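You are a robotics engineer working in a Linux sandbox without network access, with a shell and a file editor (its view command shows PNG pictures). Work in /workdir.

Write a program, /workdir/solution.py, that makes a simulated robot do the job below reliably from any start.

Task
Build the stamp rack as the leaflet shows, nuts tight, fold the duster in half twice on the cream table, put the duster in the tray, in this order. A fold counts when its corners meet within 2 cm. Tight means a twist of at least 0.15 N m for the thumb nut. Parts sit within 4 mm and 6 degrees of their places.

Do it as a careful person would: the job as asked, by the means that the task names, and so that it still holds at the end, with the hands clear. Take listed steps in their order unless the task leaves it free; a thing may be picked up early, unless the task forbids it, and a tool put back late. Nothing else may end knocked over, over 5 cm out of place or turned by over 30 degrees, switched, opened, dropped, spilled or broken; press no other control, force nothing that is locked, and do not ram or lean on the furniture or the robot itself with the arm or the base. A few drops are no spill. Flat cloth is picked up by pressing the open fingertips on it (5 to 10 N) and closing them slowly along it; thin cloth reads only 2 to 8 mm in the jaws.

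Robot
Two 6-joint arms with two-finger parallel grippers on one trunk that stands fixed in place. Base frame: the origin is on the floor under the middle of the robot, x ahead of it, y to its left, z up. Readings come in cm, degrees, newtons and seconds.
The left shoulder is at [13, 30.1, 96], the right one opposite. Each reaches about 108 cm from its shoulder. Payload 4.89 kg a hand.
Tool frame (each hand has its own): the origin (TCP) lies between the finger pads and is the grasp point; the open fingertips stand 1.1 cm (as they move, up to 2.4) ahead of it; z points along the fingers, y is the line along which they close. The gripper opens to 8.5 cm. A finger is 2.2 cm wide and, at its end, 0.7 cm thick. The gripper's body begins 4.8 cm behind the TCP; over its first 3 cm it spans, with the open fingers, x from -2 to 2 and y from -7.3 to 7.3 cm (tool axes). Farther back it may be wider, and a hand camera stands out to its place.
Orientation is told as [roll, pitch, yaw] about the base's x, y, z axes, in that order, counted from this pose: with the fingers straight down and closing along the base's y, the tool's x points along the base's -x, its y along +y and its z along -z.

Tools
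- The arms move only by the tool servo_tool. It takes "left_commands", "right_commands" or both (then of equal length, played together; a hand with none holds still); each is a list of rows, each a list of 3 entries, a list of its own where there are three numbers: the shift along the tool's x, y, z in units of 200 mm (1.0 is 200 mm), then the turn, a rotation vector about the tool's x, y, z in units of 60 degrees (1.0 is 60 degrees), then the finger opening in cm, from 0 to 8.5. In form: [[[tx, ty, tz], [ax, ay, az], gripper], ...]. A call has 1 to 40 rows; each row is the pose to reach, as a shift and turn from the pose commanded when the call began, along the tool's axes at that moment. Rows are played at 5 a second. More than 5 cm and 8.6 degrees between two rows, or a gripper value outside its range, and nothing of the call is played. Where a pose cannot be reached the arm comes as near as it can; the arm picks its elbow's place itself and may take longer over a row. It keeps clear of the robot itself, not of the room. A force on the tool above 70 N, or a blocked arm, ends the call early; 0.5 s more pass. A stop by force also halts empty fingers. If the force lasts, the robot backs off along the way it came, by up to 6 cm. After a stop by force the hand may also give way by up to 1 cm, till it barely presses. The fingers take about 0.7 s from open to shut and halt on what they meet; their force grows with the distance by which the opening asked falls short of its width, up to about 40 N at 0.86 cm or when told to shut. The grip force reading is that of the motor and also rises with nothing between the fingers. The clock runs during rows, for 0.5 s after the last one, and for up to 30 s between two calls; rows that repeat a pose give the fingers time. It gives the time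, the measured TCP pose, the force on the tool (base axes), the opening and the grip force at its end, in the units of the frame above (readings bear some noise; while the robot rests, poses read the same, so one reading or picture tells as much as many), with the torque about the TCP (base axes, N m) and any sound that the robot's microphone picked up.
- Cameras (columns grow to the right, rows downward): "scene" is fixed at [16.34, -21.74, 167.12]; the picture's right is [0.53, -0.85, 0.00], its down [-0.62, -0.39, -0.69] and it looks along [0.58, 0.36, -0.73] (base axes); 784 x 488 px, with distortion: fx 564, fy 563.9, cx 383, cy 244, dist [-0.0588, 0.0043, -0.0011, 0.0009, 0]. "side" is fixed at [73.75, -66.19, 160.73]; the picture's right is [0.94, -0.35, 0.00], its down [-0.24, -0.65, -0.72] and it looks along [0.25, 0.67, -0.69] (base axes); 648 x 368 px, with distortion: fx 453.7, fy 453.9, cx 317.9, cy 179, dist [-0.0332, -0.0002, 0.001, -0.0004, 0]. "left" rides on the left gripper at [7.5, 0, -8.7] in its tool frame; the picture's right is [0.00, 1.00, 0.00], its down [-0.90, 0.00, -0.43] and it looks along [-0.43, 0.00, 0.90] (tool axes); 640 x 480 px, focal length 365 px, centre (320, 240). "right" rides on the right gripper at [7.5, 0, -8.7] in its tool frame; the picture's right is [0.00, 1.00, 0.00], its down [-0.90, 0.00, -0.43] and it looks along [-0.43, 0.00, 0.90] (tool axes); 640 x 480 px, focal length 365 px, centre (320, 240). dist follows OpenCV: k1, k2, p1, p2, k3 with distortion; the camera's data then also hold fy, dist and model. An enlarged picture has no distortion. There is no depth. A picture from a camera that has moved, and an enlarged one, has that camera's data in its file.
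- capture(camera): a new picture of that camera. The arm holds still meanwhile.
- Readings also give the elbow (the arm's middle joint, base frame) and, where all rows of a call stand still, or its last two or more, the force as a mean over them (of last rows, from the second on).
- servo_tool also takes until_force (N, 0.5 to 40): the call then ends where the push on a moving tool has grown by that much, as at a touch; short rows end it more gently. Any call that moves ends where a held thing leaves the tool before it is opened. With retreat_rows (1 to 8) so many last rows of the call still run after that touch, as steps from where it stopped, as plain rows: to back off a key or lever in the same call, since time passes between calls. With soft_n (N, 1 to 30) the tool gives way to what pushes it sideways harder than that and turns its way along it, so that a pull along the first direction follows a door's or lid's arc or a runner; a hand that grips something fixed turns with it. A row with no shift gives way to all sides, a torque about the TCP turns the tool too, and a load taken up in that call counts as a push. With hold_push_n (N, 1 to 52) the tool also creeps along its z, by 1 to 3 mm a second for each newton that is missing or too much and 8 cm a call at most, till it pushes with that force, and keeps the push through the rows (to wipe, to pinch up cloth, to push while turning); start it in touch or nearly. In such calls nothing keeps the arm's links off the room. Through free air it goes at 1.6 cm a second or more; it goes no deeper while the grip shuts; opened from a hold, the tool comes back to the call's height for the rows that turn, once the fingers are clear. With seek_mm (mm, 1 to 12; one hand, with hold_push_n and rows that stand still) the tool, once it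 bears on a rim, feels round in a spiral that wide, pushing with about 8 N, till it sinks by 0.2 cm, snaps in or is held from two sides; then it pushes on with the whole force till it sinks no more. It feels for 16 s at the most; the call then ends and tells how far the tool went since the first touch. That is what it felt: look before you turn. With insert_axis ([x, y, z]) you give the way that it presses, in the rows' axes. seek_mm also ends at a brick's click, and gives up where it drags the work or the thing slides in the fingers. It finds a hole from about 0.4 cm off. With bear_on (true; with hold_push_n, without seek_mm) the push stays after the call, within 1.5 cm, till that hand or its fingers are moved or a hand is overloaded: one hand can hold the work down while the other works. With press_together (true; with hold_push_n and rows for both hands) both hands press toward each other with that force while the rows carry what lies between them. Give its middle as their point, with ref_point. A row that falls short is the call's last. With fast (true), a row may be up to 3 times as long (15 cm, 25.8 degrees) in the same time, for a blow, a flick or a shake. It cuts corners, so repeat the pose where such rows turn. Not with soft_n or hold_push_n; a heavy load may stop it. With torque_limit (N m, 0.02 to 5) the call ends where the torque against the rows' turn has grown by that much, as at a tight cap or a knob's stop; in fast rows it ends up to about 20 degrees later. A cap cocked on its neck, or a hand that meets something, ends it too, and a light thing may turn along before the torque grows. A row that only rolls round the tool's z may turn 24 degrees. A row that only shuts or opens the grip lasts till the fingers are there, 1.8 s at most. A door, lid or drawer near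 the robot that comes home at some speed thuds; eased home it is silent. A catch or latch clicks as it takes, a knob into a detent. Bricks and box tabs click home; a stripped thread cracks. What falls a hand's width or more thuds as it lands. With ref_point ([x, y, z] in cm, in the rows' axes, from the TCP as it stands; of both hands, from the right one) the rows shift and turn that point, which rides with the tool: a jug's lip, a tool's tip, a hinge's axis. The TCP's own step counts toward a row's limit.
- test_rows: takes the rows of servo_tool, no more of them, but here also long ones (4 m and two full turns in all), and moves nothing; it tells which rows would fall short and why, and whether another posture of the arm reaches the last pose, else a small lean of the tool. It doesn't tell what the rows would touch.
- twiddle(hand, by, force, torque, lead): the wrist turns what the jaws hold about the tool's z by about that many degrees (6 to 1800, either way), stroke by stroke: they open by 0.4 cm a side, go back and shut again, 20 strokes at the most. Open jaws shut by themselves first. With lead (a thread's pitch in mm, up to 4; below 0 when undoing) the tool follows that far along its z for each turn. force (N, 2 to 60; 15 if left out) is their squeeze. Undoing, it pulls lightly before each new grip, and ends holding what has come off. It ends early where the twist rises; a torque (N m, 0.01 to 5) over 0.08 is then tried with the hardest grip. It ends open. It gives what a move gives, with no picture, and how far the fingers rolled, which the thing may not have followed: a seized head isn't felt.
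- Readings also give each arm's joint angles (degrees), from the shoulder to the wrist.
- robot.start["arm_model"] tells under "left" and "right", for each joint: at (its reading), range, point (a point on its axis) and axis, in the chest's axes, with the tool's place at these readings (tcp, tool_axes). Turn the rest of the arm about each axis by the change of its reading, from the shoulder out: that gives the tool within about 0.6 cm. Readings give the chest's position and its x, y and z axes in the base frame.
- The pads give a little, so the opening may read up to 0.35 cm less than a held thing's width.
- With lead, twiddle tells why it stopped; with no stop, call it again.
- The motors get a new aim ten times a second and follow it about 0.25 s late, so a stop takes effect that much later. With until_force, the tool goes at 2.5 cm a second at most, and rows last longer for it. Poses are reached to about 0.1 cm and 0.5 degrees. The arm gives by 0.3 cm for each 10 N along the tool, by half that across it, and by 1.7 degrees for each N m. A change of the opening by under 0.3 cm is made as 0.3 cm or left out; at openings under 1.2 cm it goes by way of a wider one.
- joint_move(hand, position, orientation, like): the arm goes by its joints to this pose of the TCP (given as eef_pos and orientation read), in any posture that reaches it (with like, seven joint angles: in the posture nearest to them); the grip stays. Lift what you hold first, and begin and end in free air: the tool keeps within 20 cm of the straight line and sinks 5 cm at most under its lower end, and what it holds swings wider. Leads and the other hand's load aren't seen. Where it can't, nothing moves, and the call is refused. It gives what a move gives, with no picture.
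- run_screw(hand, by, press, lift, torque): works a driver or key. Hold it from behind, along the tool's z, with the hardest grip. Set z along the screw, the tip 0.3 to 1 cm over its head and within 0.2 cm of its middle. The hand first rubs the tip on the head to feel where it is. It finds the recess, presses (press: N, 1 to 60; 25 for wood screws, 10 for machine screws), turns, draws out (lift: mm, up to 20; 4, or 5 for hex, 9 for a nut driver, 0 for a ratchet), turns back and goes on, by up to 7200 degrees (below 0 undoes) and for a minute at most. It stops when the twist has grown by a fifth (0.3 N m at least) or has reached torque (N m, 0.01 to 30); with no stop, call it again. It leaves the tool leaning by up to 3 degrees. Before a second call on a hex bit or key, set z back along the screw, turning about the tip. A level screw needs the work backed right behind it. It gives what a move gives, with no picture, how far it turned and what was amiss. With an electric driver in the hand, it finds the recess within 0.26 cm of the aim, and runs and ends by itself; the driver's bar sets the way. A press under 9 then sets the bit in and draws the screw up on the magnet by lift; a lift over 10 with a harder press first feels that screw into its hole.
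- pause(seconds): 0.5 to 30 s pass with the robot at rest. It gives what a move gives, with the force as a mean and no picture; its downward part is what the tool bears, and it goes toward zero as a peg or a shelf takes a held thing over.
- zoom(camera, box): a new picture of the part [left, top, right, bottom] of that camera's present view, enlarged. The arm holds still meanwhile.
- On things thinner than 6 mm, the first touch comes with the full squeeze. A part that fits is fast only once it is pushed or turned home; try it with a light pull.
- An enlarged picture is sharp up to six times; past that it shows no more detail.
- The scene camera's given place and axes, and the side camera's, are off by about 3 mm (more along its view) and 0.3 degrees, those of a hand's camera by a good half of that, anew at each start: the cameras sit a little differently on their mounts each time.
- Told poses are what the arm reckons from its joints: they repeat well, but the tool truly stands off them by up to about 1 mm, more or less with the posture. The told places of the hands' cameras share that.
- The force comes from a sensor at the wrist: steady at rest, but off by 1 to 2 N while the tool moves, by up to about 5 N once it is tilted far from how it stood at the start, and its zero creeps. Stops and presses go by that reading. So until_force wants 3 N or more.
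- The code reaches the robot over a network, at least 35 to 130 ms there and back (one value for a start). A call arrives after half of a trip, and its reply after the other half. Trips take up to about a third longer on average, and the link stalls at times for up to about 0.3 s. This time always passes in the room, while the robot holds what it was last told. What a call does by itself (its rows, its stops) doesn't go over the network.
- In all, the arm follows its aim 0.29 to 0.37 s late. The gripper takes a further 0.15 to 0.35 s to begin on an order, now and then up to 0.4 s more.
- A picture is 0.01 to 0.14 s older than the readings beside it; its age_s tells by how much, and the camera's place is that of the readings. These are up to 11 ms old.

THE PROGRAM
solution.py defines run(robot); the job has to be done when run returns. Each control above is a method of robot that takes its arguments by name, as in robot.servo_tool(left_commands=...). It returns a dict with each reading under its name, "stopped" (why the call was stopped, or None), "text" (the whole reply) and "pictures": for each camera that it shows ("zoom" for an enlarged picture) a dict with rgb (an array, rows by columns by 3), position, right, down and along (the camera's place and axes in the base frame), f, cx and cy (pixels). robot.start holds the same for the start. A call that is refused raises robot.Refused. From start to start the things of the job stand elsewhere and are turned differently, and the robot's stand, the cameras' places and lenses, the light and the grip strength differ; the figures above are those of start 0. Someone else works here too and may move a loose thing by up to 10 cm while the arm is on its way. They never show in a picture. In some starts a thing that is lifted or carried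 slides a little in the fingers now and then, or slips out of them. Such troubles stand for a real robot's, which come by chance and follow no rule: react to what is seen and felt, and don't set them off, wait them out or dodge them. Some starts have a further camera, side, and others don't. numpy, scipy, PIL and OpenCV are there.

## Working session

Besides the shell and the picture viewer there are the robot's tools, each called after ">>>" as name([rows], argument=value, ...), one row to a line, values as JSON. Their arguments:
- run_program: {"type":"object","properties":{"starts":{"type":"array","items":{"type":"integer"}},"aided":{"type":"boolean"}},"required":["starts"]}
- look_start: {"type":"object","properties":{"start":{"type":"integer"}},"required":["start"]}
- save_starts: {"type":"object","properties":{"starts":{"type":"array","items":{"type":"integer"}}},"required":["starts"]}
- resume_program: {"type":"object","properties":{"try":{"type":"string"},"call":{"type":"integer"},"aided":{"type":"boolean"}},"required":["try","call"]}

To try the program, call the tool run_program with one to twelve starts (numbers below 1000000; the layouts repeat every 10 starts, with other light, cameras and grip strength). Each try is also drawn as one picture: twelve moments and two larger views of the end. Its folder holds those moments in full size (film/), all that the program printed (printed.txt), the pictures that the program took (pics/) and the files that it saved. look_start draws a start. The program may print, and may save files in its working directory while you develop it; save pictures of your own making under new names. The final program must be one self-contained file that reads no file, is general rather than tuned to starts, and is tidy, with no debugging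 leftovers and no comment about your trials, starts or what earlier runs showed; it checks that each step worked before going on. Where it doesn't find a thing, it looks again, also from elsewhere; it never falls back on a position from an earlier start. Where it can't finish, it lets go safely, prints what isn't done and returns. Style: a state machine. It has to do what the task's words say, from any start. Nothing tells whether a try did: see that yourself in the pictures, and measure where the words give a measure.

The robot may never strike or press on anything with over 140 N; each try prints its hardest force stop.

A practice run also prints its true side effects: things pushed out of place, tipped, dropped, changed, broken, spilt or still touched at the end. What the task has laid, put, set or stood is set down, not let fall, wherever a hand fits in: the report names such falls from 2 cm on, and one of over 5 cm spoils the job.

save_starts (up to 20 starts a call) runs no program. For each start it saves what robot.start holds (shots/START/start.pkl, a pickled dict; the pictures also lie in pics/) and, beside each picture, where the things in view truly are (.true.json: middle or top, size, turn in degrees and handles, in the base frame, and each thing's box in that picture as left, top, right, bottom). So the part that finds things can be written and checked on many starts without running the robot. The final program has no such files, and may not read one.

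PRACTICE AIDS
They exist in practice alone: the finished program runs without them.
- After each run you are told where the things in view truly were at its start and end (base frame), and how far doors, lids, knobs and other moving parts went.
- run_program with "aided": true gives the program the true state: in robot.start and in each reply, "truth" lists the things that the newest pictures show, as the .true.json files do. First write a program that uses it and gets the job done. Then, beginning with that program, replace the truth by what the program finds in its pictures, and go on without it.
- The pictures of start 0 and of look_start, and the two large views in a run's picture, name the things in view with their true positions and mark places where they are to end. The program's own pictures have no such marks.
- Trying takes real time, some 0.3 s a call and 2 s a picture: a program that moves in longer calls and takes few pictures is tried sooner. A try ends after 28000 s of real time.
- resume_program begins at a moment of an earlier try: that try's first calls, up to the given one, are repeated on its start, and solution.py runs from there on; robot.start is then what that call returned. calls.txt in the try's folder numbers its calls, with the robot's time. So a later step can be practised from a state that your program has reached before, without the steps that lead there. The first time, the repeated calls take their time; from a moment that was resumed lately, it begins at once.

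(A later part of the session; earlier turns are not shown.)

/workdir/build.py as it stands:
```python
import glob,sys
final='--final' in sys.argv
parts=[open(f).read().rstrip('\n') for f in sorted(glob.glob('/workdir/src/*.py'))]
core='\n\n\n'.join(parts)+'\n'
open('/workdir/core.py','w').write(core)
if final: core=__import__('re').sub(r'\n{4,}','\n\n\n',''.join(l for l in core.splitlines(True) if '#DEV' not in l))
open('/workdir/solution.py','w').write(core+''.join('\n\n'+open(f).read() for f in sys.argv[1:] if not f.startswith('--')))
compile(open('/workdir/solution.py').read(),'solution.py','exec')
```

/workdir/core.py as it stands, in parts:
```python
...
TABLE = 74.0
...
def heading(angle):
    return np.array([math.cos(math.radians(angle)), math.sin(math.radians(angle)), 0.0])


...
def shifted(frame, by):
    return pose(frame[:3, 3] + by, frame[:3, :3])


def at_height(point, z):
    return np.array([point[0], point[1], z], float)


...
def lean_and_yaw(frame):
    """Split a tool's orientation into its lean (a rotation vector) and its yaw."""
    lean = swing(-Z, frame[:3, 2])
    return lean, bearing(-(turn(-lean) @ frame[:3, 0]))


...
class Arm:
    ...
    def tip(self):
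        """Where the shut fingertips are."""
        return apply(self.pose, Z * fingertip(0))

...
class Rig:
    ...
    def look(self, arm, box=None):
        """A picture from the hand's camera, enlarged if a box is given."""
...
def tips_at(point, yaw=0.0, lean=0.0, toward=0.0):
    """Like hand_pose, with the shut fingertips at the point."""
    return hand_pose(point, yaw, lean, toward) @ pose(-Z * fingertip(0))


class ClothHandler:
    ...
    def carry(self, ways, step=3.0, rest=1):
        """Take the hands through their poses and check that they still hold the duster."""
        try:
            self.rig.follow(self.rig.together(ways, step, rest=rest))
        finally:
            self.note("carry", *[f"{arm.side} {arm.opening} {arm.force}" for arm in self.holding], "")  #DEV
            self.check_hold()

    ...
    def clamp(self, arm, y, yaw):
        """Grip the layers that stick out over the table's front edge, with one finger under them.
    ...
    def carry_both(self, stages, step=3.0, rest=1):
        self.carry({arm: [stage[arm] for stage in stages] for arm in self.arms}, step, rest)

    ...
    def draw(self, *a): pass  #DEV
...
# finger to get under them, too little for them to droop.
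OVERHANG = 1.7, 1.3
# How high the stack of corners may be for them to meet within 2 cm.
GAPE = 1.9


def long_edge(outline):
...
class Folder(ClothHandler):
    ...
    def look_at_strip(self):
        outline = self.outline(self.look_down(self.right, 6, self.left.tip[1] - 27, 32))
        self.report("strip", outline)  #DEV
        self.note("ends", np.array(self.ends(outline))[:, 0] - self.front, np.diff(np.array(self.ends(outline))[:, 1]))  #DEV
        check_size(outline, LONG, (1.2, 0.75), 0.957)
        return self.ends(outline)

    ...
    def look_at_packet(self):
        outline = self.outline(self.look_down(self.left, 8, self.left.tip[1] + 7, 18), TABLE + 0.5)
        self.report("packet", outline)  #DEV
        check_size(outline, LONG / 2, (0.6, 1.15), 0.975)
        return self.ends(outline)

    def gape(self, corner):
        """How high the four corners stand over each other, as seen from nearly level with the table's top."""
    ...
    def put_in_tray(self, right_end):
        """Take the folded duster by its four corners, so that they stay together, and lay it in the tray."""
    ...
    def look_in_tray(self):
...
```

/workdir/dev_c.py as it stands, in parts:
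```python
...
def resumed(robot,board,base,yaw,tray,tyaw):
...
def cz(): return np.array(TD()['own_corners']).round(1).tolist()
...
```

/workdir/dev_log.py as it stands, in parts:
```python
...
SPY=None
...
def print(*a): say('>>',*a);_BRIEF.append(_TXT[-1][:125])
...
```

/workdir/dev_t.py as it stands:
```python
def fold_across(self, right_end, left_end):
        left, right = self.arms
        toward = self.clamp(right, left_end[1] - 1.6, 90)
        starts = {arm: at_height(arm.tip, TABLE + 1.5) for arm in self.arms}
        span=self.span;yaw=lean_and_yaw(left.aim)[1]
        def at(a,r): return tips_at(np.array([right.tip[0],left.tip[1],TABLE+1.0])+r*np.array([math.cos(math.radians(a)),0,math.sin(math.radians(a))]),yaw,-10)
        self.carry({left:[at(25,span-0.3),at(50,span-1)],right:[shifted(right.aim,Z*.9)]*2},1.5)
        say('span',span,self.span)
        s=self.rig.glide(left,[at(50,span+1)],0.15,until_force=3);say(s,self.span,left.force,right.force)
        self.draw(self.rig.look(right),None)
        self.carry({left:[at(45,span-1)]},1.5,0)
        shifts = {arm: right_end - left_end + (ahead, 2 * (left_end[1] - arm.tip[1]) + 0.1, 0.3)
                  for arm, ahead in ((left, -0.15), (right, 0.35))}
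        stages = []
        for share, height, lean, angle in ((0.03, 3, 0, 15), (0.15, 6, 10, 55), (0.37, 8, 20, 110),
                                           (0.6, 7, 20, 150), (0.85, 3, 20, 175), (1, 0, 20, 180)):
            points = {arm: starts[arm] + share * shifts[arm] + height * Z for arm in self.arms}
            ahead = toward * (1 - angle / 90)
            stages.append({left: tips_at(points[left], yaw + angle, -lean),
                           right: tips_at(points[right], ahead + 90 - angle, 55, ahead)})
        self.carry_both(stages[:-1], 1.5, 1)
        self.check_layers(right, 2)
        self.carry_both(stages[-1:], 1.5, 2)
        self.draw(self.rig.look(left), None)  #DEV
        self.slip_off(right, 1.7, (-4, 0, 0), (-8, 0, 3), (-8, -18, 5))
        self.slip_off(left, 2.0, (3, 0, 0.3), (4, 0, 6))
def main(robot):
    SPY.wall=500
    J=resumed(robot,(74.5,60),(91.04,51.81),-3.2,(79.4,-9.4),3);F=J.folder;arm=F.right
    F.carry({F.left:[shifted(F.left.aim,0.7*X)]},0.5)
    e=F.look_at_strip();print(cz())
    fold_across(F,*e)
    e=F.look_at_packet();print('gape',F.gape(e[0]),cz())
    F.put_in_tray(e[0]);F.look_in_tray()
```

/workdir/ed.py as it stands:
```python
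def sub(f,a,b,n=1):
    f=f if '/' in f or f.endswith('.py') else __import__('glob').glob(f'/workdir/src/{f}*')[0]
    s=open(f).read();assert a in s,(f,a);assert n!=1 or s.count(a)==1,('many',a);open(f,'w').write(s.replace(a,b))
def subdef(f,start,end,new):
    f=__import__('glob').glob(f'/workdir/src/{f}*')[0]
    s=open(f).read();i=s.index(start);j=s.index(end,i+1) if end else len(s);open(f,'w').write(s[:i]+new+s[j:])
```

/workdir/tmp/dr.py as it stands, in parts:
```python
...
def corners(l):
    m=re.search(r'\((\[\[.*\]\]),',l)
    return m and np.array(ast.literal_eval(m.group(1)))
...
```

```bash
cd /workdir && export PYTHONPATH=$PYTHONPATH:/workdir && head -22 runs/068_start177/log.txt | cut -c1-170; python3 cs.py -3 068_177:0,1,2,3,4,5
```

```text
[1 300s] carry left 0.24 [-0.5  0.5  0.4] 
[3 301s] #0 area 426 36.0x12.5 ([[57.3, 42.8, 74.5], [57.8, 7.4, 74.0], [58.3, 7.4, 74.1], [57.7, 43.0, 73.8]], 0.51)
[3 301s] >> strip 426 36.0x12.5 [ 0.5  0.8 35.4 35.4 35.6 35.6]
[3 301s] ends [-1.31 -1.39] [35.81]
[3 301s] >> [[57.3, 42.8, 74.5], [57.8, 7.4, 74.0], [58.3, 7.4, 74.1], [57.7, 43.0, 73.8]]
[5 308s] carry left 0.24 [0.2 0.  0.8] 
[6 308s] #1 - ([[57.3, 42.8, 74.5], [57.8, 7.4, 74.0], [58.3, 7.4, 74.1], [57.7, 43.0, 73.8]], 0.51)
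[8 311s] clamped 5 0.24 [ 3.9 -2.2  1.3]
[9 311s] #2 - ([[57.1, 42.8, 75.1], [57.8, 7.4, 74.0], [58.3, 7.4, 74.1], [57.5, 42.9, 74.8]], 0.51)
[10 314s] carry left 0.24 [ 0.2  0.  -0.6] right 0.24 [-0.1 -2.1 -1.5] 
[10 314s] span 9.52 8.67
[11 316s] stopped in row 9 (left hand): the force on the tool changed by as much as was asked; the commanded pose now lies on the row's line, as far along as the tool got
[12 316s] #3 - ([[57.0, 42.8, 76.0], [58.8, 8.7, 74.1], [59.3, 8.8, 74.1], [57.4, 42.9, 75.7]], 0.44)
[13 317s] carry left 0.24 [ 0.2 -0.3  0.2] right 0.24 [ 0.2 -2.  -0.6] 
[15 325s] carry left 0.24 [-1.2  0.2 -0.1] right 0.24 [ 0.3 -2.4 -1.2] 
[16 327s] carry left 0.24 [-1.6 -0.5 -0.3] right 0.24 [ 1.4 -1.9 -0.7] 
[17 327s] #4 - ([[57.6, 8.5, 76.6], [58.6, 8.5, 74.1], [59.2, 8.6, 74.1], [58.0, 7.6, 76.4]], 0.27)
[19 333s] carry left 0.24 [-0.9 -0.3 -0.4] 
[21 336s] carry 
[23 341s] #5 area 228 18.1x13.4 ([[57.5, 7.6, 73.9], [58.5, 8.4, 74.2], [59.2, 8.6, 74.1], [57.5, 7.5, 75.3]], 0.28)
[23 341s] >> packet 228 18.1x13.4 [0.7 1.3 1.4 1.7 2.  2.4]
Traceback (most recent call last):
```

View /workdir/tmp/a.png

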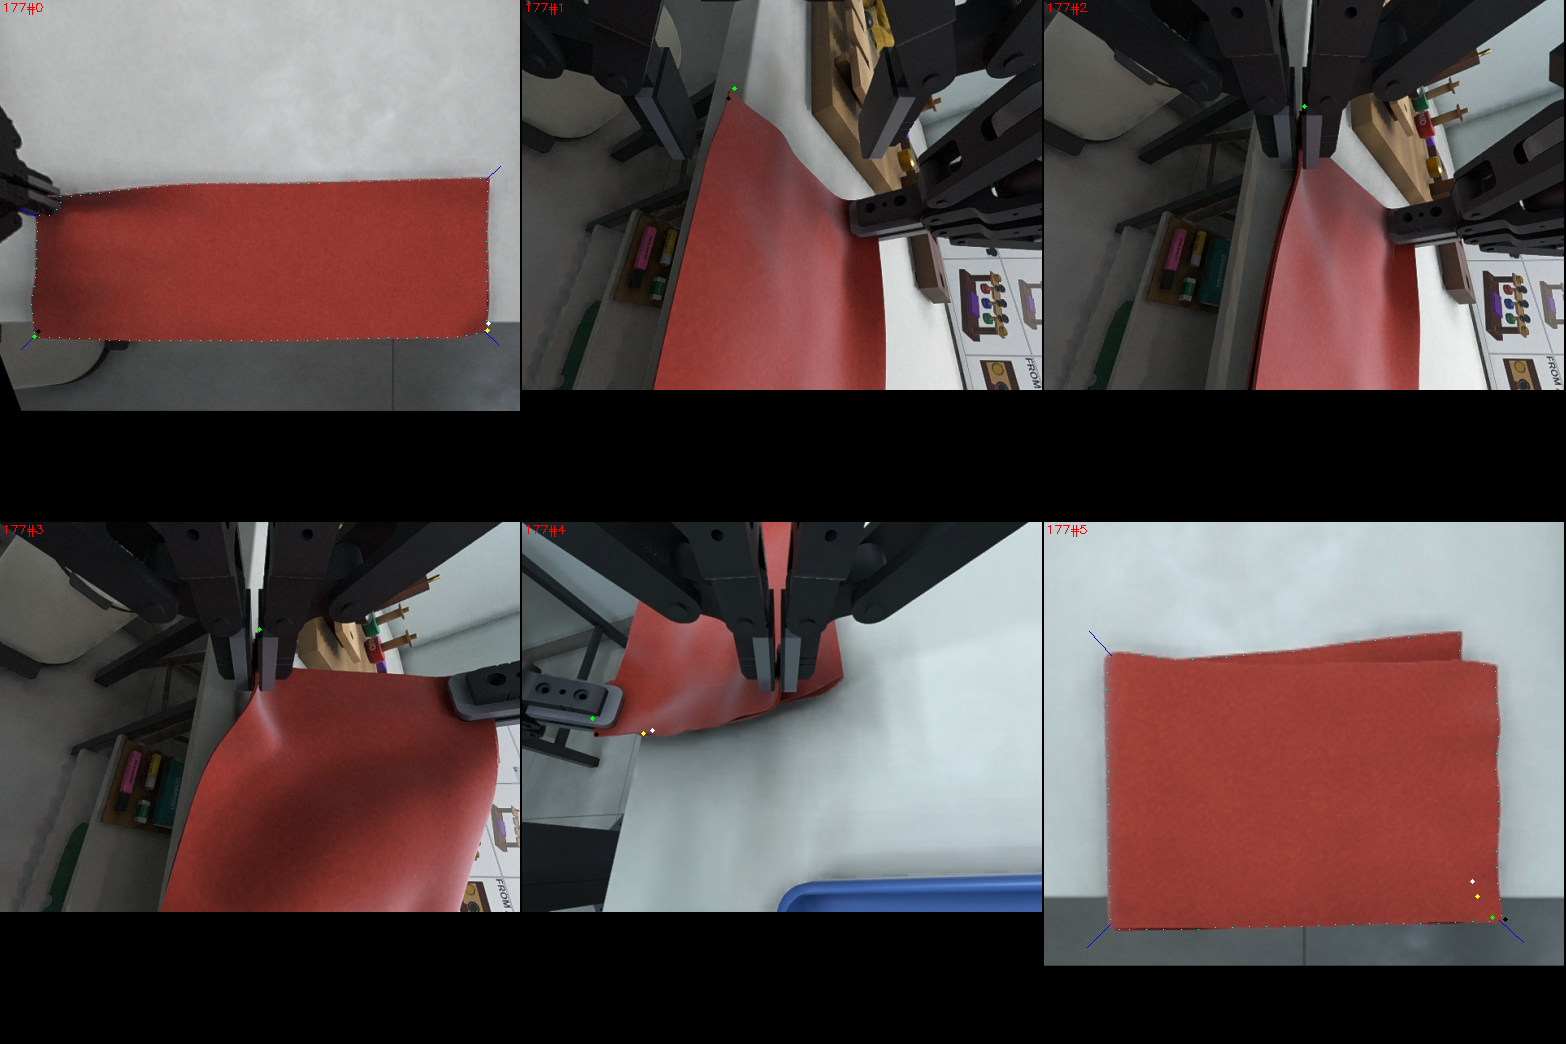

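```bash
cd /workdir && export PYTHONPATH=$PYTHONPATH:/workdir && grep "row 9" runs/068_start177/log.txt | cut -c170-; python3 - <<'EOF'
from ed import *
subdef('85','    def fold_across(','        self.carry_both(stages[:-1]','''    def fold_across(self, right_end, left_end):
        """Turn the strip's left end over onto its right end, by the crease and by the two corners.

        Half-way over, the right hand swings round and bends the corners inward, which takes the curl out of them.
        """
        left, right = self.arms
        toward = self.clamp(right, left_end[1] - 1.6, 90)
        starts = {arm: at_height(arm.tip, TABLE + 1.5) for arm in self.arms}
        shifts = {arm: right_end - left_end + (ahead, 2 * (left_end[1] - arm.tip[1]) + 0.25, 0.3)
                  for arm, ahead in ((left, -0.2), (right, 0.3))}
        yaw, stages = lean_and_yaw(left.aim)[1], []
        for share, height, lean, angle, swing in TURN_OVER:
            points = {arm: starts[arm] + share * shifts[arm] + height * Z for arm in self.arms}
            ahead = toward * (1 - angle / 90) + swing
            slack = 0.5 * (X - heading(swing))
            stages.append({left: tips_at(points[left], yaw + angle, -lean),
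                           right: tips_at(points[right] + slack, ahead + 90 - angle, 55, ahead)})
''')
sub('85','''OVERHANG = 1.7, 1.3
''','''OVERHANG = 1.7, 1.3
# The stages of the second fold: share of the way, height, the left hand's lean, angle turned, the right hand's swing.
TURN_OVER = ((0.03, 3, 0, 15, 0), (0.15, 6, 10, 55, 25), (0.33, 8, 20, 100, 90), (0.6, 7, 20, 150, 20),
             (0.85, 3, 20, 175, 0), (1, 0, 20, 180, 0))
''')
open('dev_t.py','w').write('''def main(robot):
    SPY.wall=500
    J=resumed(robot,(74.5,60),(91.04,51.81),-3.2,(79.4,-9.4),3);F=J.folder;arm=F.right
    F.carry({F.left:[shifted(F.left.aim,0.7*X)]},0.5)
    e=F.look_at_strip();print(cz())
    cb=F.carry_both
    def two(st,*a):
        if len(st)==5: cb(st[:3],1.5,0);F.draw(F.rig.look(F.right),None);F.draw(F.rig.look(F.left),None);st=st[3:]
        cb(st,*a)
    F.carry_both=two
    F.fold_across(*e)
    e=F.look_at_packet();print('gape',F.gape(e[0]),cz())
    F.put_in_tray(e[0]);F.look_in_tray()
''')
EOF
python3 build.py dev_log.py dev_c.py dev_t.py
```

```text
t 9.30 [-1.4 -0.3 -1.7] [ 0.8 -2.6  0.4]
```

>>> resume_program(try="050_start177", call=141, aided=true)

```text
start 177: the program ran to its end; ended at 377 s after 40 calls; force stops 0; side effects: none; picture: runs/069_start177/film.png
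truly, at the start (base frame, cm): stamp rack base middle [91.1, 51.8, 75.1], turned -93.0 degrees; small ink pad middle [90.8, 69.1, 74.8], turned -94.0 degrees; rack post middle [81.5, 69.0, 80.0], turned -90.0 degrees; rack post middle [81.5, 51.0, 80.0], turned -90.0 degrees; slotted bar middle [67.5, 60.0, 76.9], turned -90.0 degrees; round stamp middle [80.5, 60.0, 78.5], turned -90.0 degrees; round stamp middle [61.3, 59.9, 76.9], turned 66.0 degrees; round stamp middle [80.5, 64.6, 78.5], turned -90.0 degrees; thumb nut middle [93.1, 76.1, 74.7], turned 141.0 degrees; thumb nut middle [82.5, 54.9, 76.3], turned 74.0 degrees; stamp knob middle [78.8, 43.3, 75.1], turned 36.0 degrees; stamp knob middle [74.0, 60.0, 76.7], turned 90.0 degrees; stamp knob middle [77.8, 77.2, 75.1], turned -104.0 degrees; duster middle [85.2, 24.9, 75.8], its own corners [[79.4, 17.8, 74.1], [76.5, 26.5, 74.6], [91.5, 30.0, 74.1], [90.5, 14.0, 74.1]], 33% lying open; cream table top [98.5, 29.0, 74.0], turned -90.0 degrees; duster tray top [80.0, -9.5, 74.4], turned -87.0 degrees
truly, at the end (base frame, cm): stamp rack base middle [91.1, 51.8, 75.1], turned -93.0 degrees; small ink pad middle [90.8, 69.1, 74.8], turned -94.0 degrees; rack post middle [81.5, 69.0, 80.0], turned -90.0 degrees; rack post middle [81.5, 51.0, 80.0], turned -90.0 degrees; slotted bar middle [67.5, 60.0, 76.9], turned -90.0 degrees; round stamp middle [80.5, 60.0, 78.5], turned -90.0 degrees; round stamp middle [61.3, 59.9, 76.9], turned 66.0 degrees; round stamp middle [80.5, 64.6, 78.5], turned -90.0 degrees; thumb nut middle [93.1, 76.1, 74.7], turned 141.0 degrees; thumb nut middle [82.5, 54.9, 76.3], turned 74.0 degrees; stamp knob middle [66.5, 84.1, 75.1], turned 33.0 degrees; stamp knob middle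 [74.0, 60.0, 76.7], turned 90.0 degrees; stamp knob middle [77.8, 77.2, 75.1], turned -104.0 degrees; duster middle [83.2, -8.5, 74.9], its own corners [[79.6, -17.2, 75.0], [78.7, -18.1, 74.6], [79.4, -17.9, 74.5], [79.0, -17.2, 75.9]], 26% lying open; cream table top [98.5, 29.0, 74.0], turned -90.0 degrees; duster tray top [80.0, -9.5, 74.4], turned -87.0 degrees
[3 301s] >> strip 426 36.0x12.5 [ 0.5  1.  35.4 35.4 35.6 35.6]
[3 301s] >> [[57.2, 42.8, 74.5], [57.8, 7.4, 74.0], [58.3, 7.4, 74.1], [57.7, 43.0, 73.7]]
[21 338s] >> packet 213 17.6x12.7 [0.6 0.8 1.1 1.4 1.7 1.7]
[23 342s] >> gape 1.75 [[58.6, 7.5, 75.0], [57.9, 6.6, 74.2], [58.4, 6.9, 74.1], [58.2, 7.4, 75.7]]
[40 377s] >> tray 210 17.6x12.7 [0.7 0.9 1.1 1.3 1.6 1.6]
[40 377s] >> END real 190 pics 14
```

```bash
cd /workdir && export PYTHONPATH=$PYTHONPATH:/workdir; sed -n 8,20p runs/069_start177/log.txt | cut -c1-170; python3 cs.py -3 069_177:3,4,5,6,7,9
```

```text
[8 312s] clamped 5 0.24 [ 3.8 -1.9  0.3]
[9 312s] #2 - ([[57.1, 42.7, 75.2], [57.7, 7.5, 74.0], [58.3, 7.4, 74.1], [57.5, 42.9, 74.8]], 0.51)
[10 316s] carry left 0.24 [-6.5 -1.  -1.3] right 0.24 [4.7 0.9 0.1] 
[11 316s] #3 - ([[59.3, 30.0, 85.2], [57.6, 7.7, 74.0], [58.2, 7.6, 74.1], [59.3, 30.5, 85.3]], 0.36)
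[12 316s] #4 - ([[59.3, 30.0, 85.2], [57.6, 7.7, 74.0], [58.2, 7.6, 74.1], [59.3, 30.5, 85.3]], 0.36)
[13 321s] carry left 0.28 [-5.7  0.4  0.2] right 0.24 [ 5.6 -2.1 -1.1] 
[14 323s] carry left 0.28 [-6.3  0.6 -0.1] right 0.24 [ 5.6 -2.  -0.7] 
[15 323s] #5 - ([[57.6, 8.8, 76.6], [57.9, 6.8, 74.1], [58.4, 6.9, 74.1], [58.0, 7.9, 76.4]], 0.27)
[17 330s] carry left 0.24 [-0.2 -0.5 -0.1] 
[19 333s] carry 
[21 338s] #6 area 213 17.6x12.7 ([[58.6, 7.5, 75.0], [57.9, 6.6, 74.2], [58.4, 6.9, 74.1], [58.2, 7.4, 75.7]], 0.27)
[21 338s] >> packet 213 17.6x12.7 [0.6 0.8 1.1 1.4 1.7 1.7]
[23 342s] gape [57.47  6.97 74.5 ] 1.75
```

View /workdir/tmp/a.png

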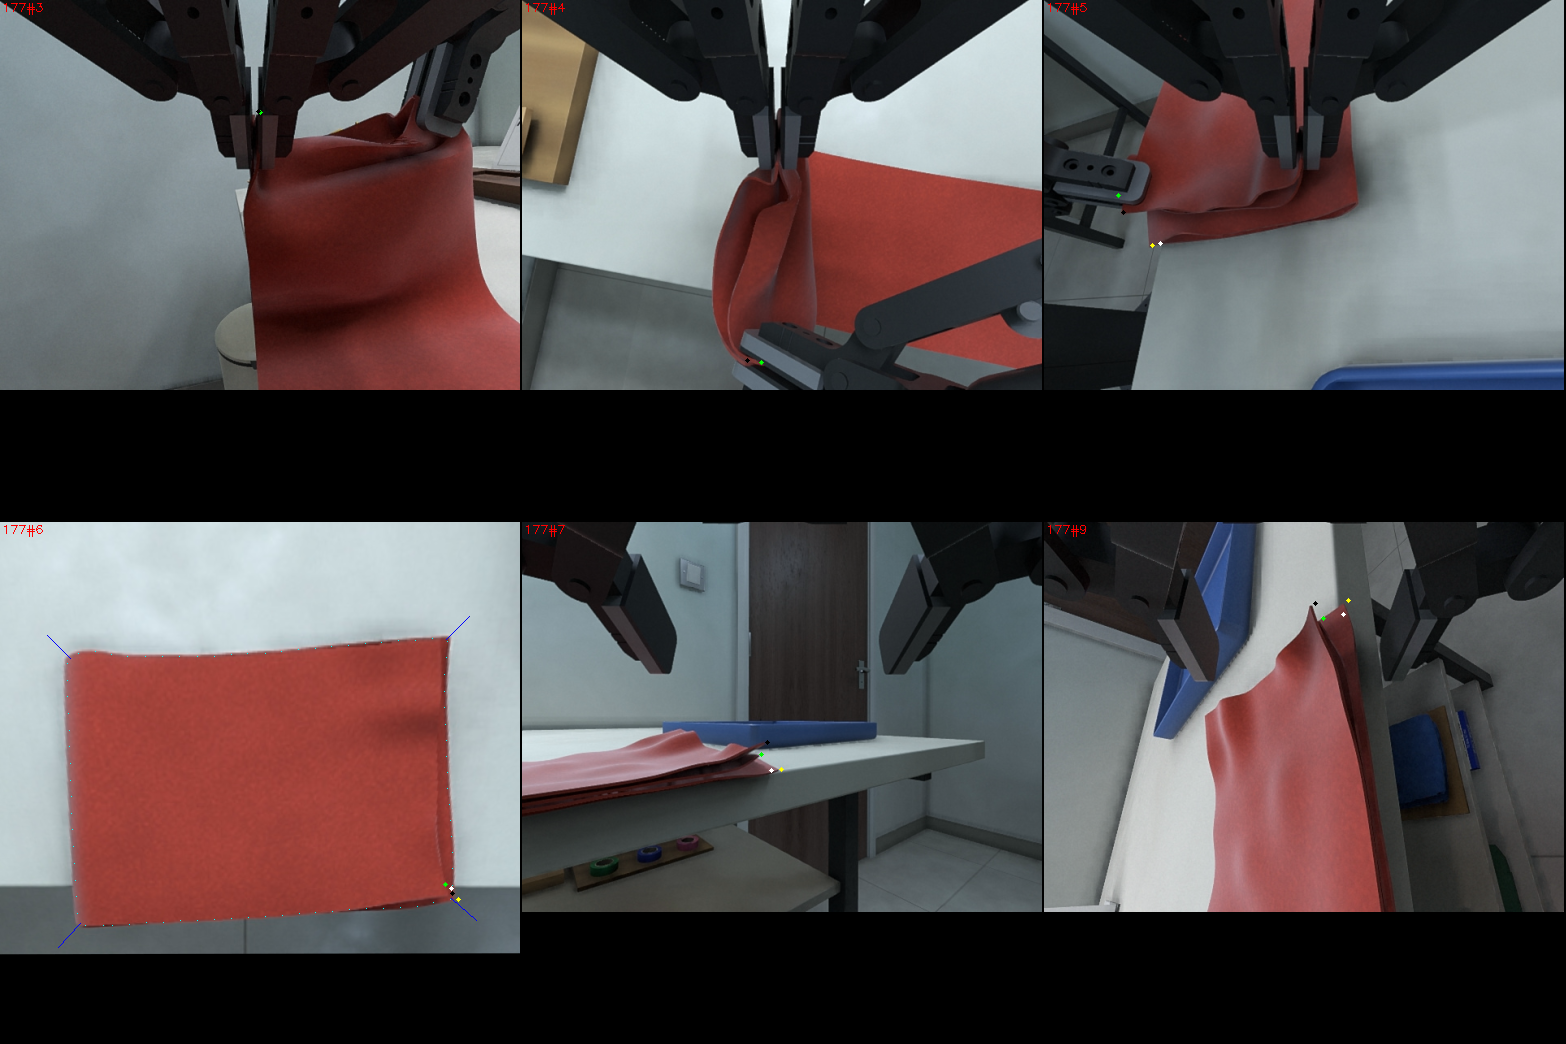

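```bash
cd /workdir && export PYTHONPATH=$PYTHONPATH:/workdir && python3 - <<'EOF'
from ed import *
sub('85','slack = 0.5 * (X - heading(swing))','slack = X - heading(swing)')
EOF
python3 build.py dev_log.py dev_c.py dev_t.py
```

```text
(no output)
```

>>> resume_program(try="050_start177", call=141, aided=true)

```text
start 177: the program ran to its end; ended at 377 s after 40 calls; force stops 0; side effects: none; picture: runs/070_start177/film.png
truly, at the start (base frame, cm): stamp rack base middle [91.1, 51.8, 75.1], turned -93.0 degrees; small ink pad middle [90.8, 69.1, 74.8], turned -94.0 degrees; rack post middle [81.5, 69.0, 80.0], turned -90.0 degrees; rack post middle [81.5, 51.0, 80.0], turned -90.0 degrees; slotted bar middle [67.5, 60.0, 76.9], turned -90.0 degrees; round stamp middle [80.5, 60.0, 78.5], turned -90.0 degrees; round stamp middle [61.3, 59.9, 76.9], turned 66.0 degrees; round stamp middle [80.5, 64.6, 78.5], turned -90.0 degrees; thumb nut middle [93.1, 76.1, 74.7], turned 141.0 degrees; thumb nut middle [82.5, 54.9, 76.3], turned 74.0 degrees; stamp knob middle [78.8, 43.3, 75.1], turned 36.0 degrees; stamp knob middle [74.0, 60.0, 76.7], turned 90.0 degrees; stamp knob middle [77.8, 77.2, 75.1], turned -104.0 degrees; duster middle [85.2, 24.9, 75.8], its own corners [[79.4, 17.8, 74.1], [76.5, 26.5, 74.6], [91.5, 30.0, 74.1], [90.5, 14.0, 74.1]], 33% lying open; cream table top [98.5, 29.0, 74.0], turned -90.0 degrees; duster tray top [80.0, -9.5, 74.4], turned -87.0 degrees
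truly, at the end (base frame, cm): stamp rack base middle [91.1, 51.8, 75.1], turned -93.0 degrees; small ink pad middle [90.8, 69.1, 74.8], turned -94.0 degrees; rack post middle [81.5, 69.0, 80.0], turned -90.0 degrees; rack post middle [81.5, 51.0, 80.0], turned -90.0 degrees; slotted bar middle [67.5, 60.0, 76.9], turned -90.0 degrees; round stamp middle [80.5, 60.0, 78.5], turned -90.0 degrees; round stamp middle [61.3, 59.9, 76.9], turned 66.0 degrees; round stamp middle [80.5, 64.6, 78.5], turned -90.0 degrees; thumb nut middle [93.1, 76.1, 74.7], turned 141.0 degrees; thumb nut middle [82.5, 54.9, 76.3], turned 74.0 degrees; stamp knob middle [66.5, 84.1, 75.1], turned 33.0 degrees; stamp knob middle [74.0, 60.0, 76.7], turned 90.0 degrees; stamp knob middle [77.8, 77.2, 75.1], turned -104.0 degrees; duster middle [82.7, -8.7, 74.8], its own corners [[78.9, -17.3, 75.1], [78.0, -17.9, 74.7], [78.3, -17.5, 74.5], [78.1, -17.3, 76.0]], 26% lying open; cream table top [98.5, 29.0, 74.0], turned -90.0 degrees; duster tray top [80.0, -9.5, 74.4], turned -87.0 degrees
[3 301s] >> strip 426 36.0x12.5 [ 0.5  0.8 35.4 35.4 35.6 35.6]
[3 301s] >> [[57.3, 42.8, 74.5], [57.8, 7.4, 74.0], [58.3, 7.4, 74.1], [57.7, 43.0, 73.8]]
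[21 338s] >> packet 215 17.8x12.6 [0.5 1.  1.1 1.3 1.6 1.7]
[23 342s] >> gape 1.55 [[58.6, 7.6, 75.0], [57.8, 7.0, 74.2], [58.3, 7.2, 74.1], [57.8, 7.6, 75.7]]
[40 377s] >> tray 212 17.5x12.7 [0.5 0.9 1.2 1.2 1.4 1.5]
[40 377s] >> END real 144 pics 14
```

```bash
cd /workdir && export PYTHONPATH=$PYTHONPATH:/workdir; sed -n 8,20p runs/070_start177/log.txt | cut -c1-170; python3 cs.py -3 070_177:3,4,5,6,7,9
```

```text
[8 312s] clamped 5 0.24 [ 4.1 -2.   2. ]
[9 312s] #2 - ([[57.1, 42.7, 75.1], [57.8, 7.4, 74.0], [58.3, 7.4, 74.1], [57.5, 42.9, 74.8]], 0.51)
[10 316s] carry left 0.24 [-4.5 -0.9 -1.4] right 0.24 [2.8 0.7 0.3] 
[11 316s] #3 - ([[59.7, 29.6, 85.1], [57.6, 7.7, 74.0], [58.1, 7.7, 74.1], [59.7, 30.0, 85.3]], 0.36)
[12 316s] #4 - ([[59.7, 29.6, 85.1], [57.6, 7.7, 74.0], [58.1, 7.7, 74.1], [59.7, 30.0, 85.3]], 0.36)
[13 321s] carry left 0.28 [-6.7  0.3 -0.3] right 0.24 [ 6.3 -2.2 -0.5] 
[14 323s] carry left 0.28 [-5.4  0.7 -0.5] right 0.24 [ 5.2 -1.8 -0.6] 
[15 323s] #5 - ([[57.7, 8.7, 76.5], [57.7, 7.2, 74.1], [58.2, 7.3, 74.1], [58.0, 7.8, 76.3]], 0.27)
[17 330s] carry left 0.24 [-0.4  0.3 -0.8] 
[19 333s] carry 
[21 338s] #6 area 215 17.8x12.6 ([[58.6, 7.6, 75.0], [57.8, 7.0, 74.2], [58.3, 7.2, 74.1], [57.8, 7.6, 75.7]], 0.27)
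[21 338s] >> packet 215 17.8x12.6 [0.5 1.  1.1 1.3 1.6 1.7]
[23 342s] gape [57.52  7.27 74.5 ] 1.55
```

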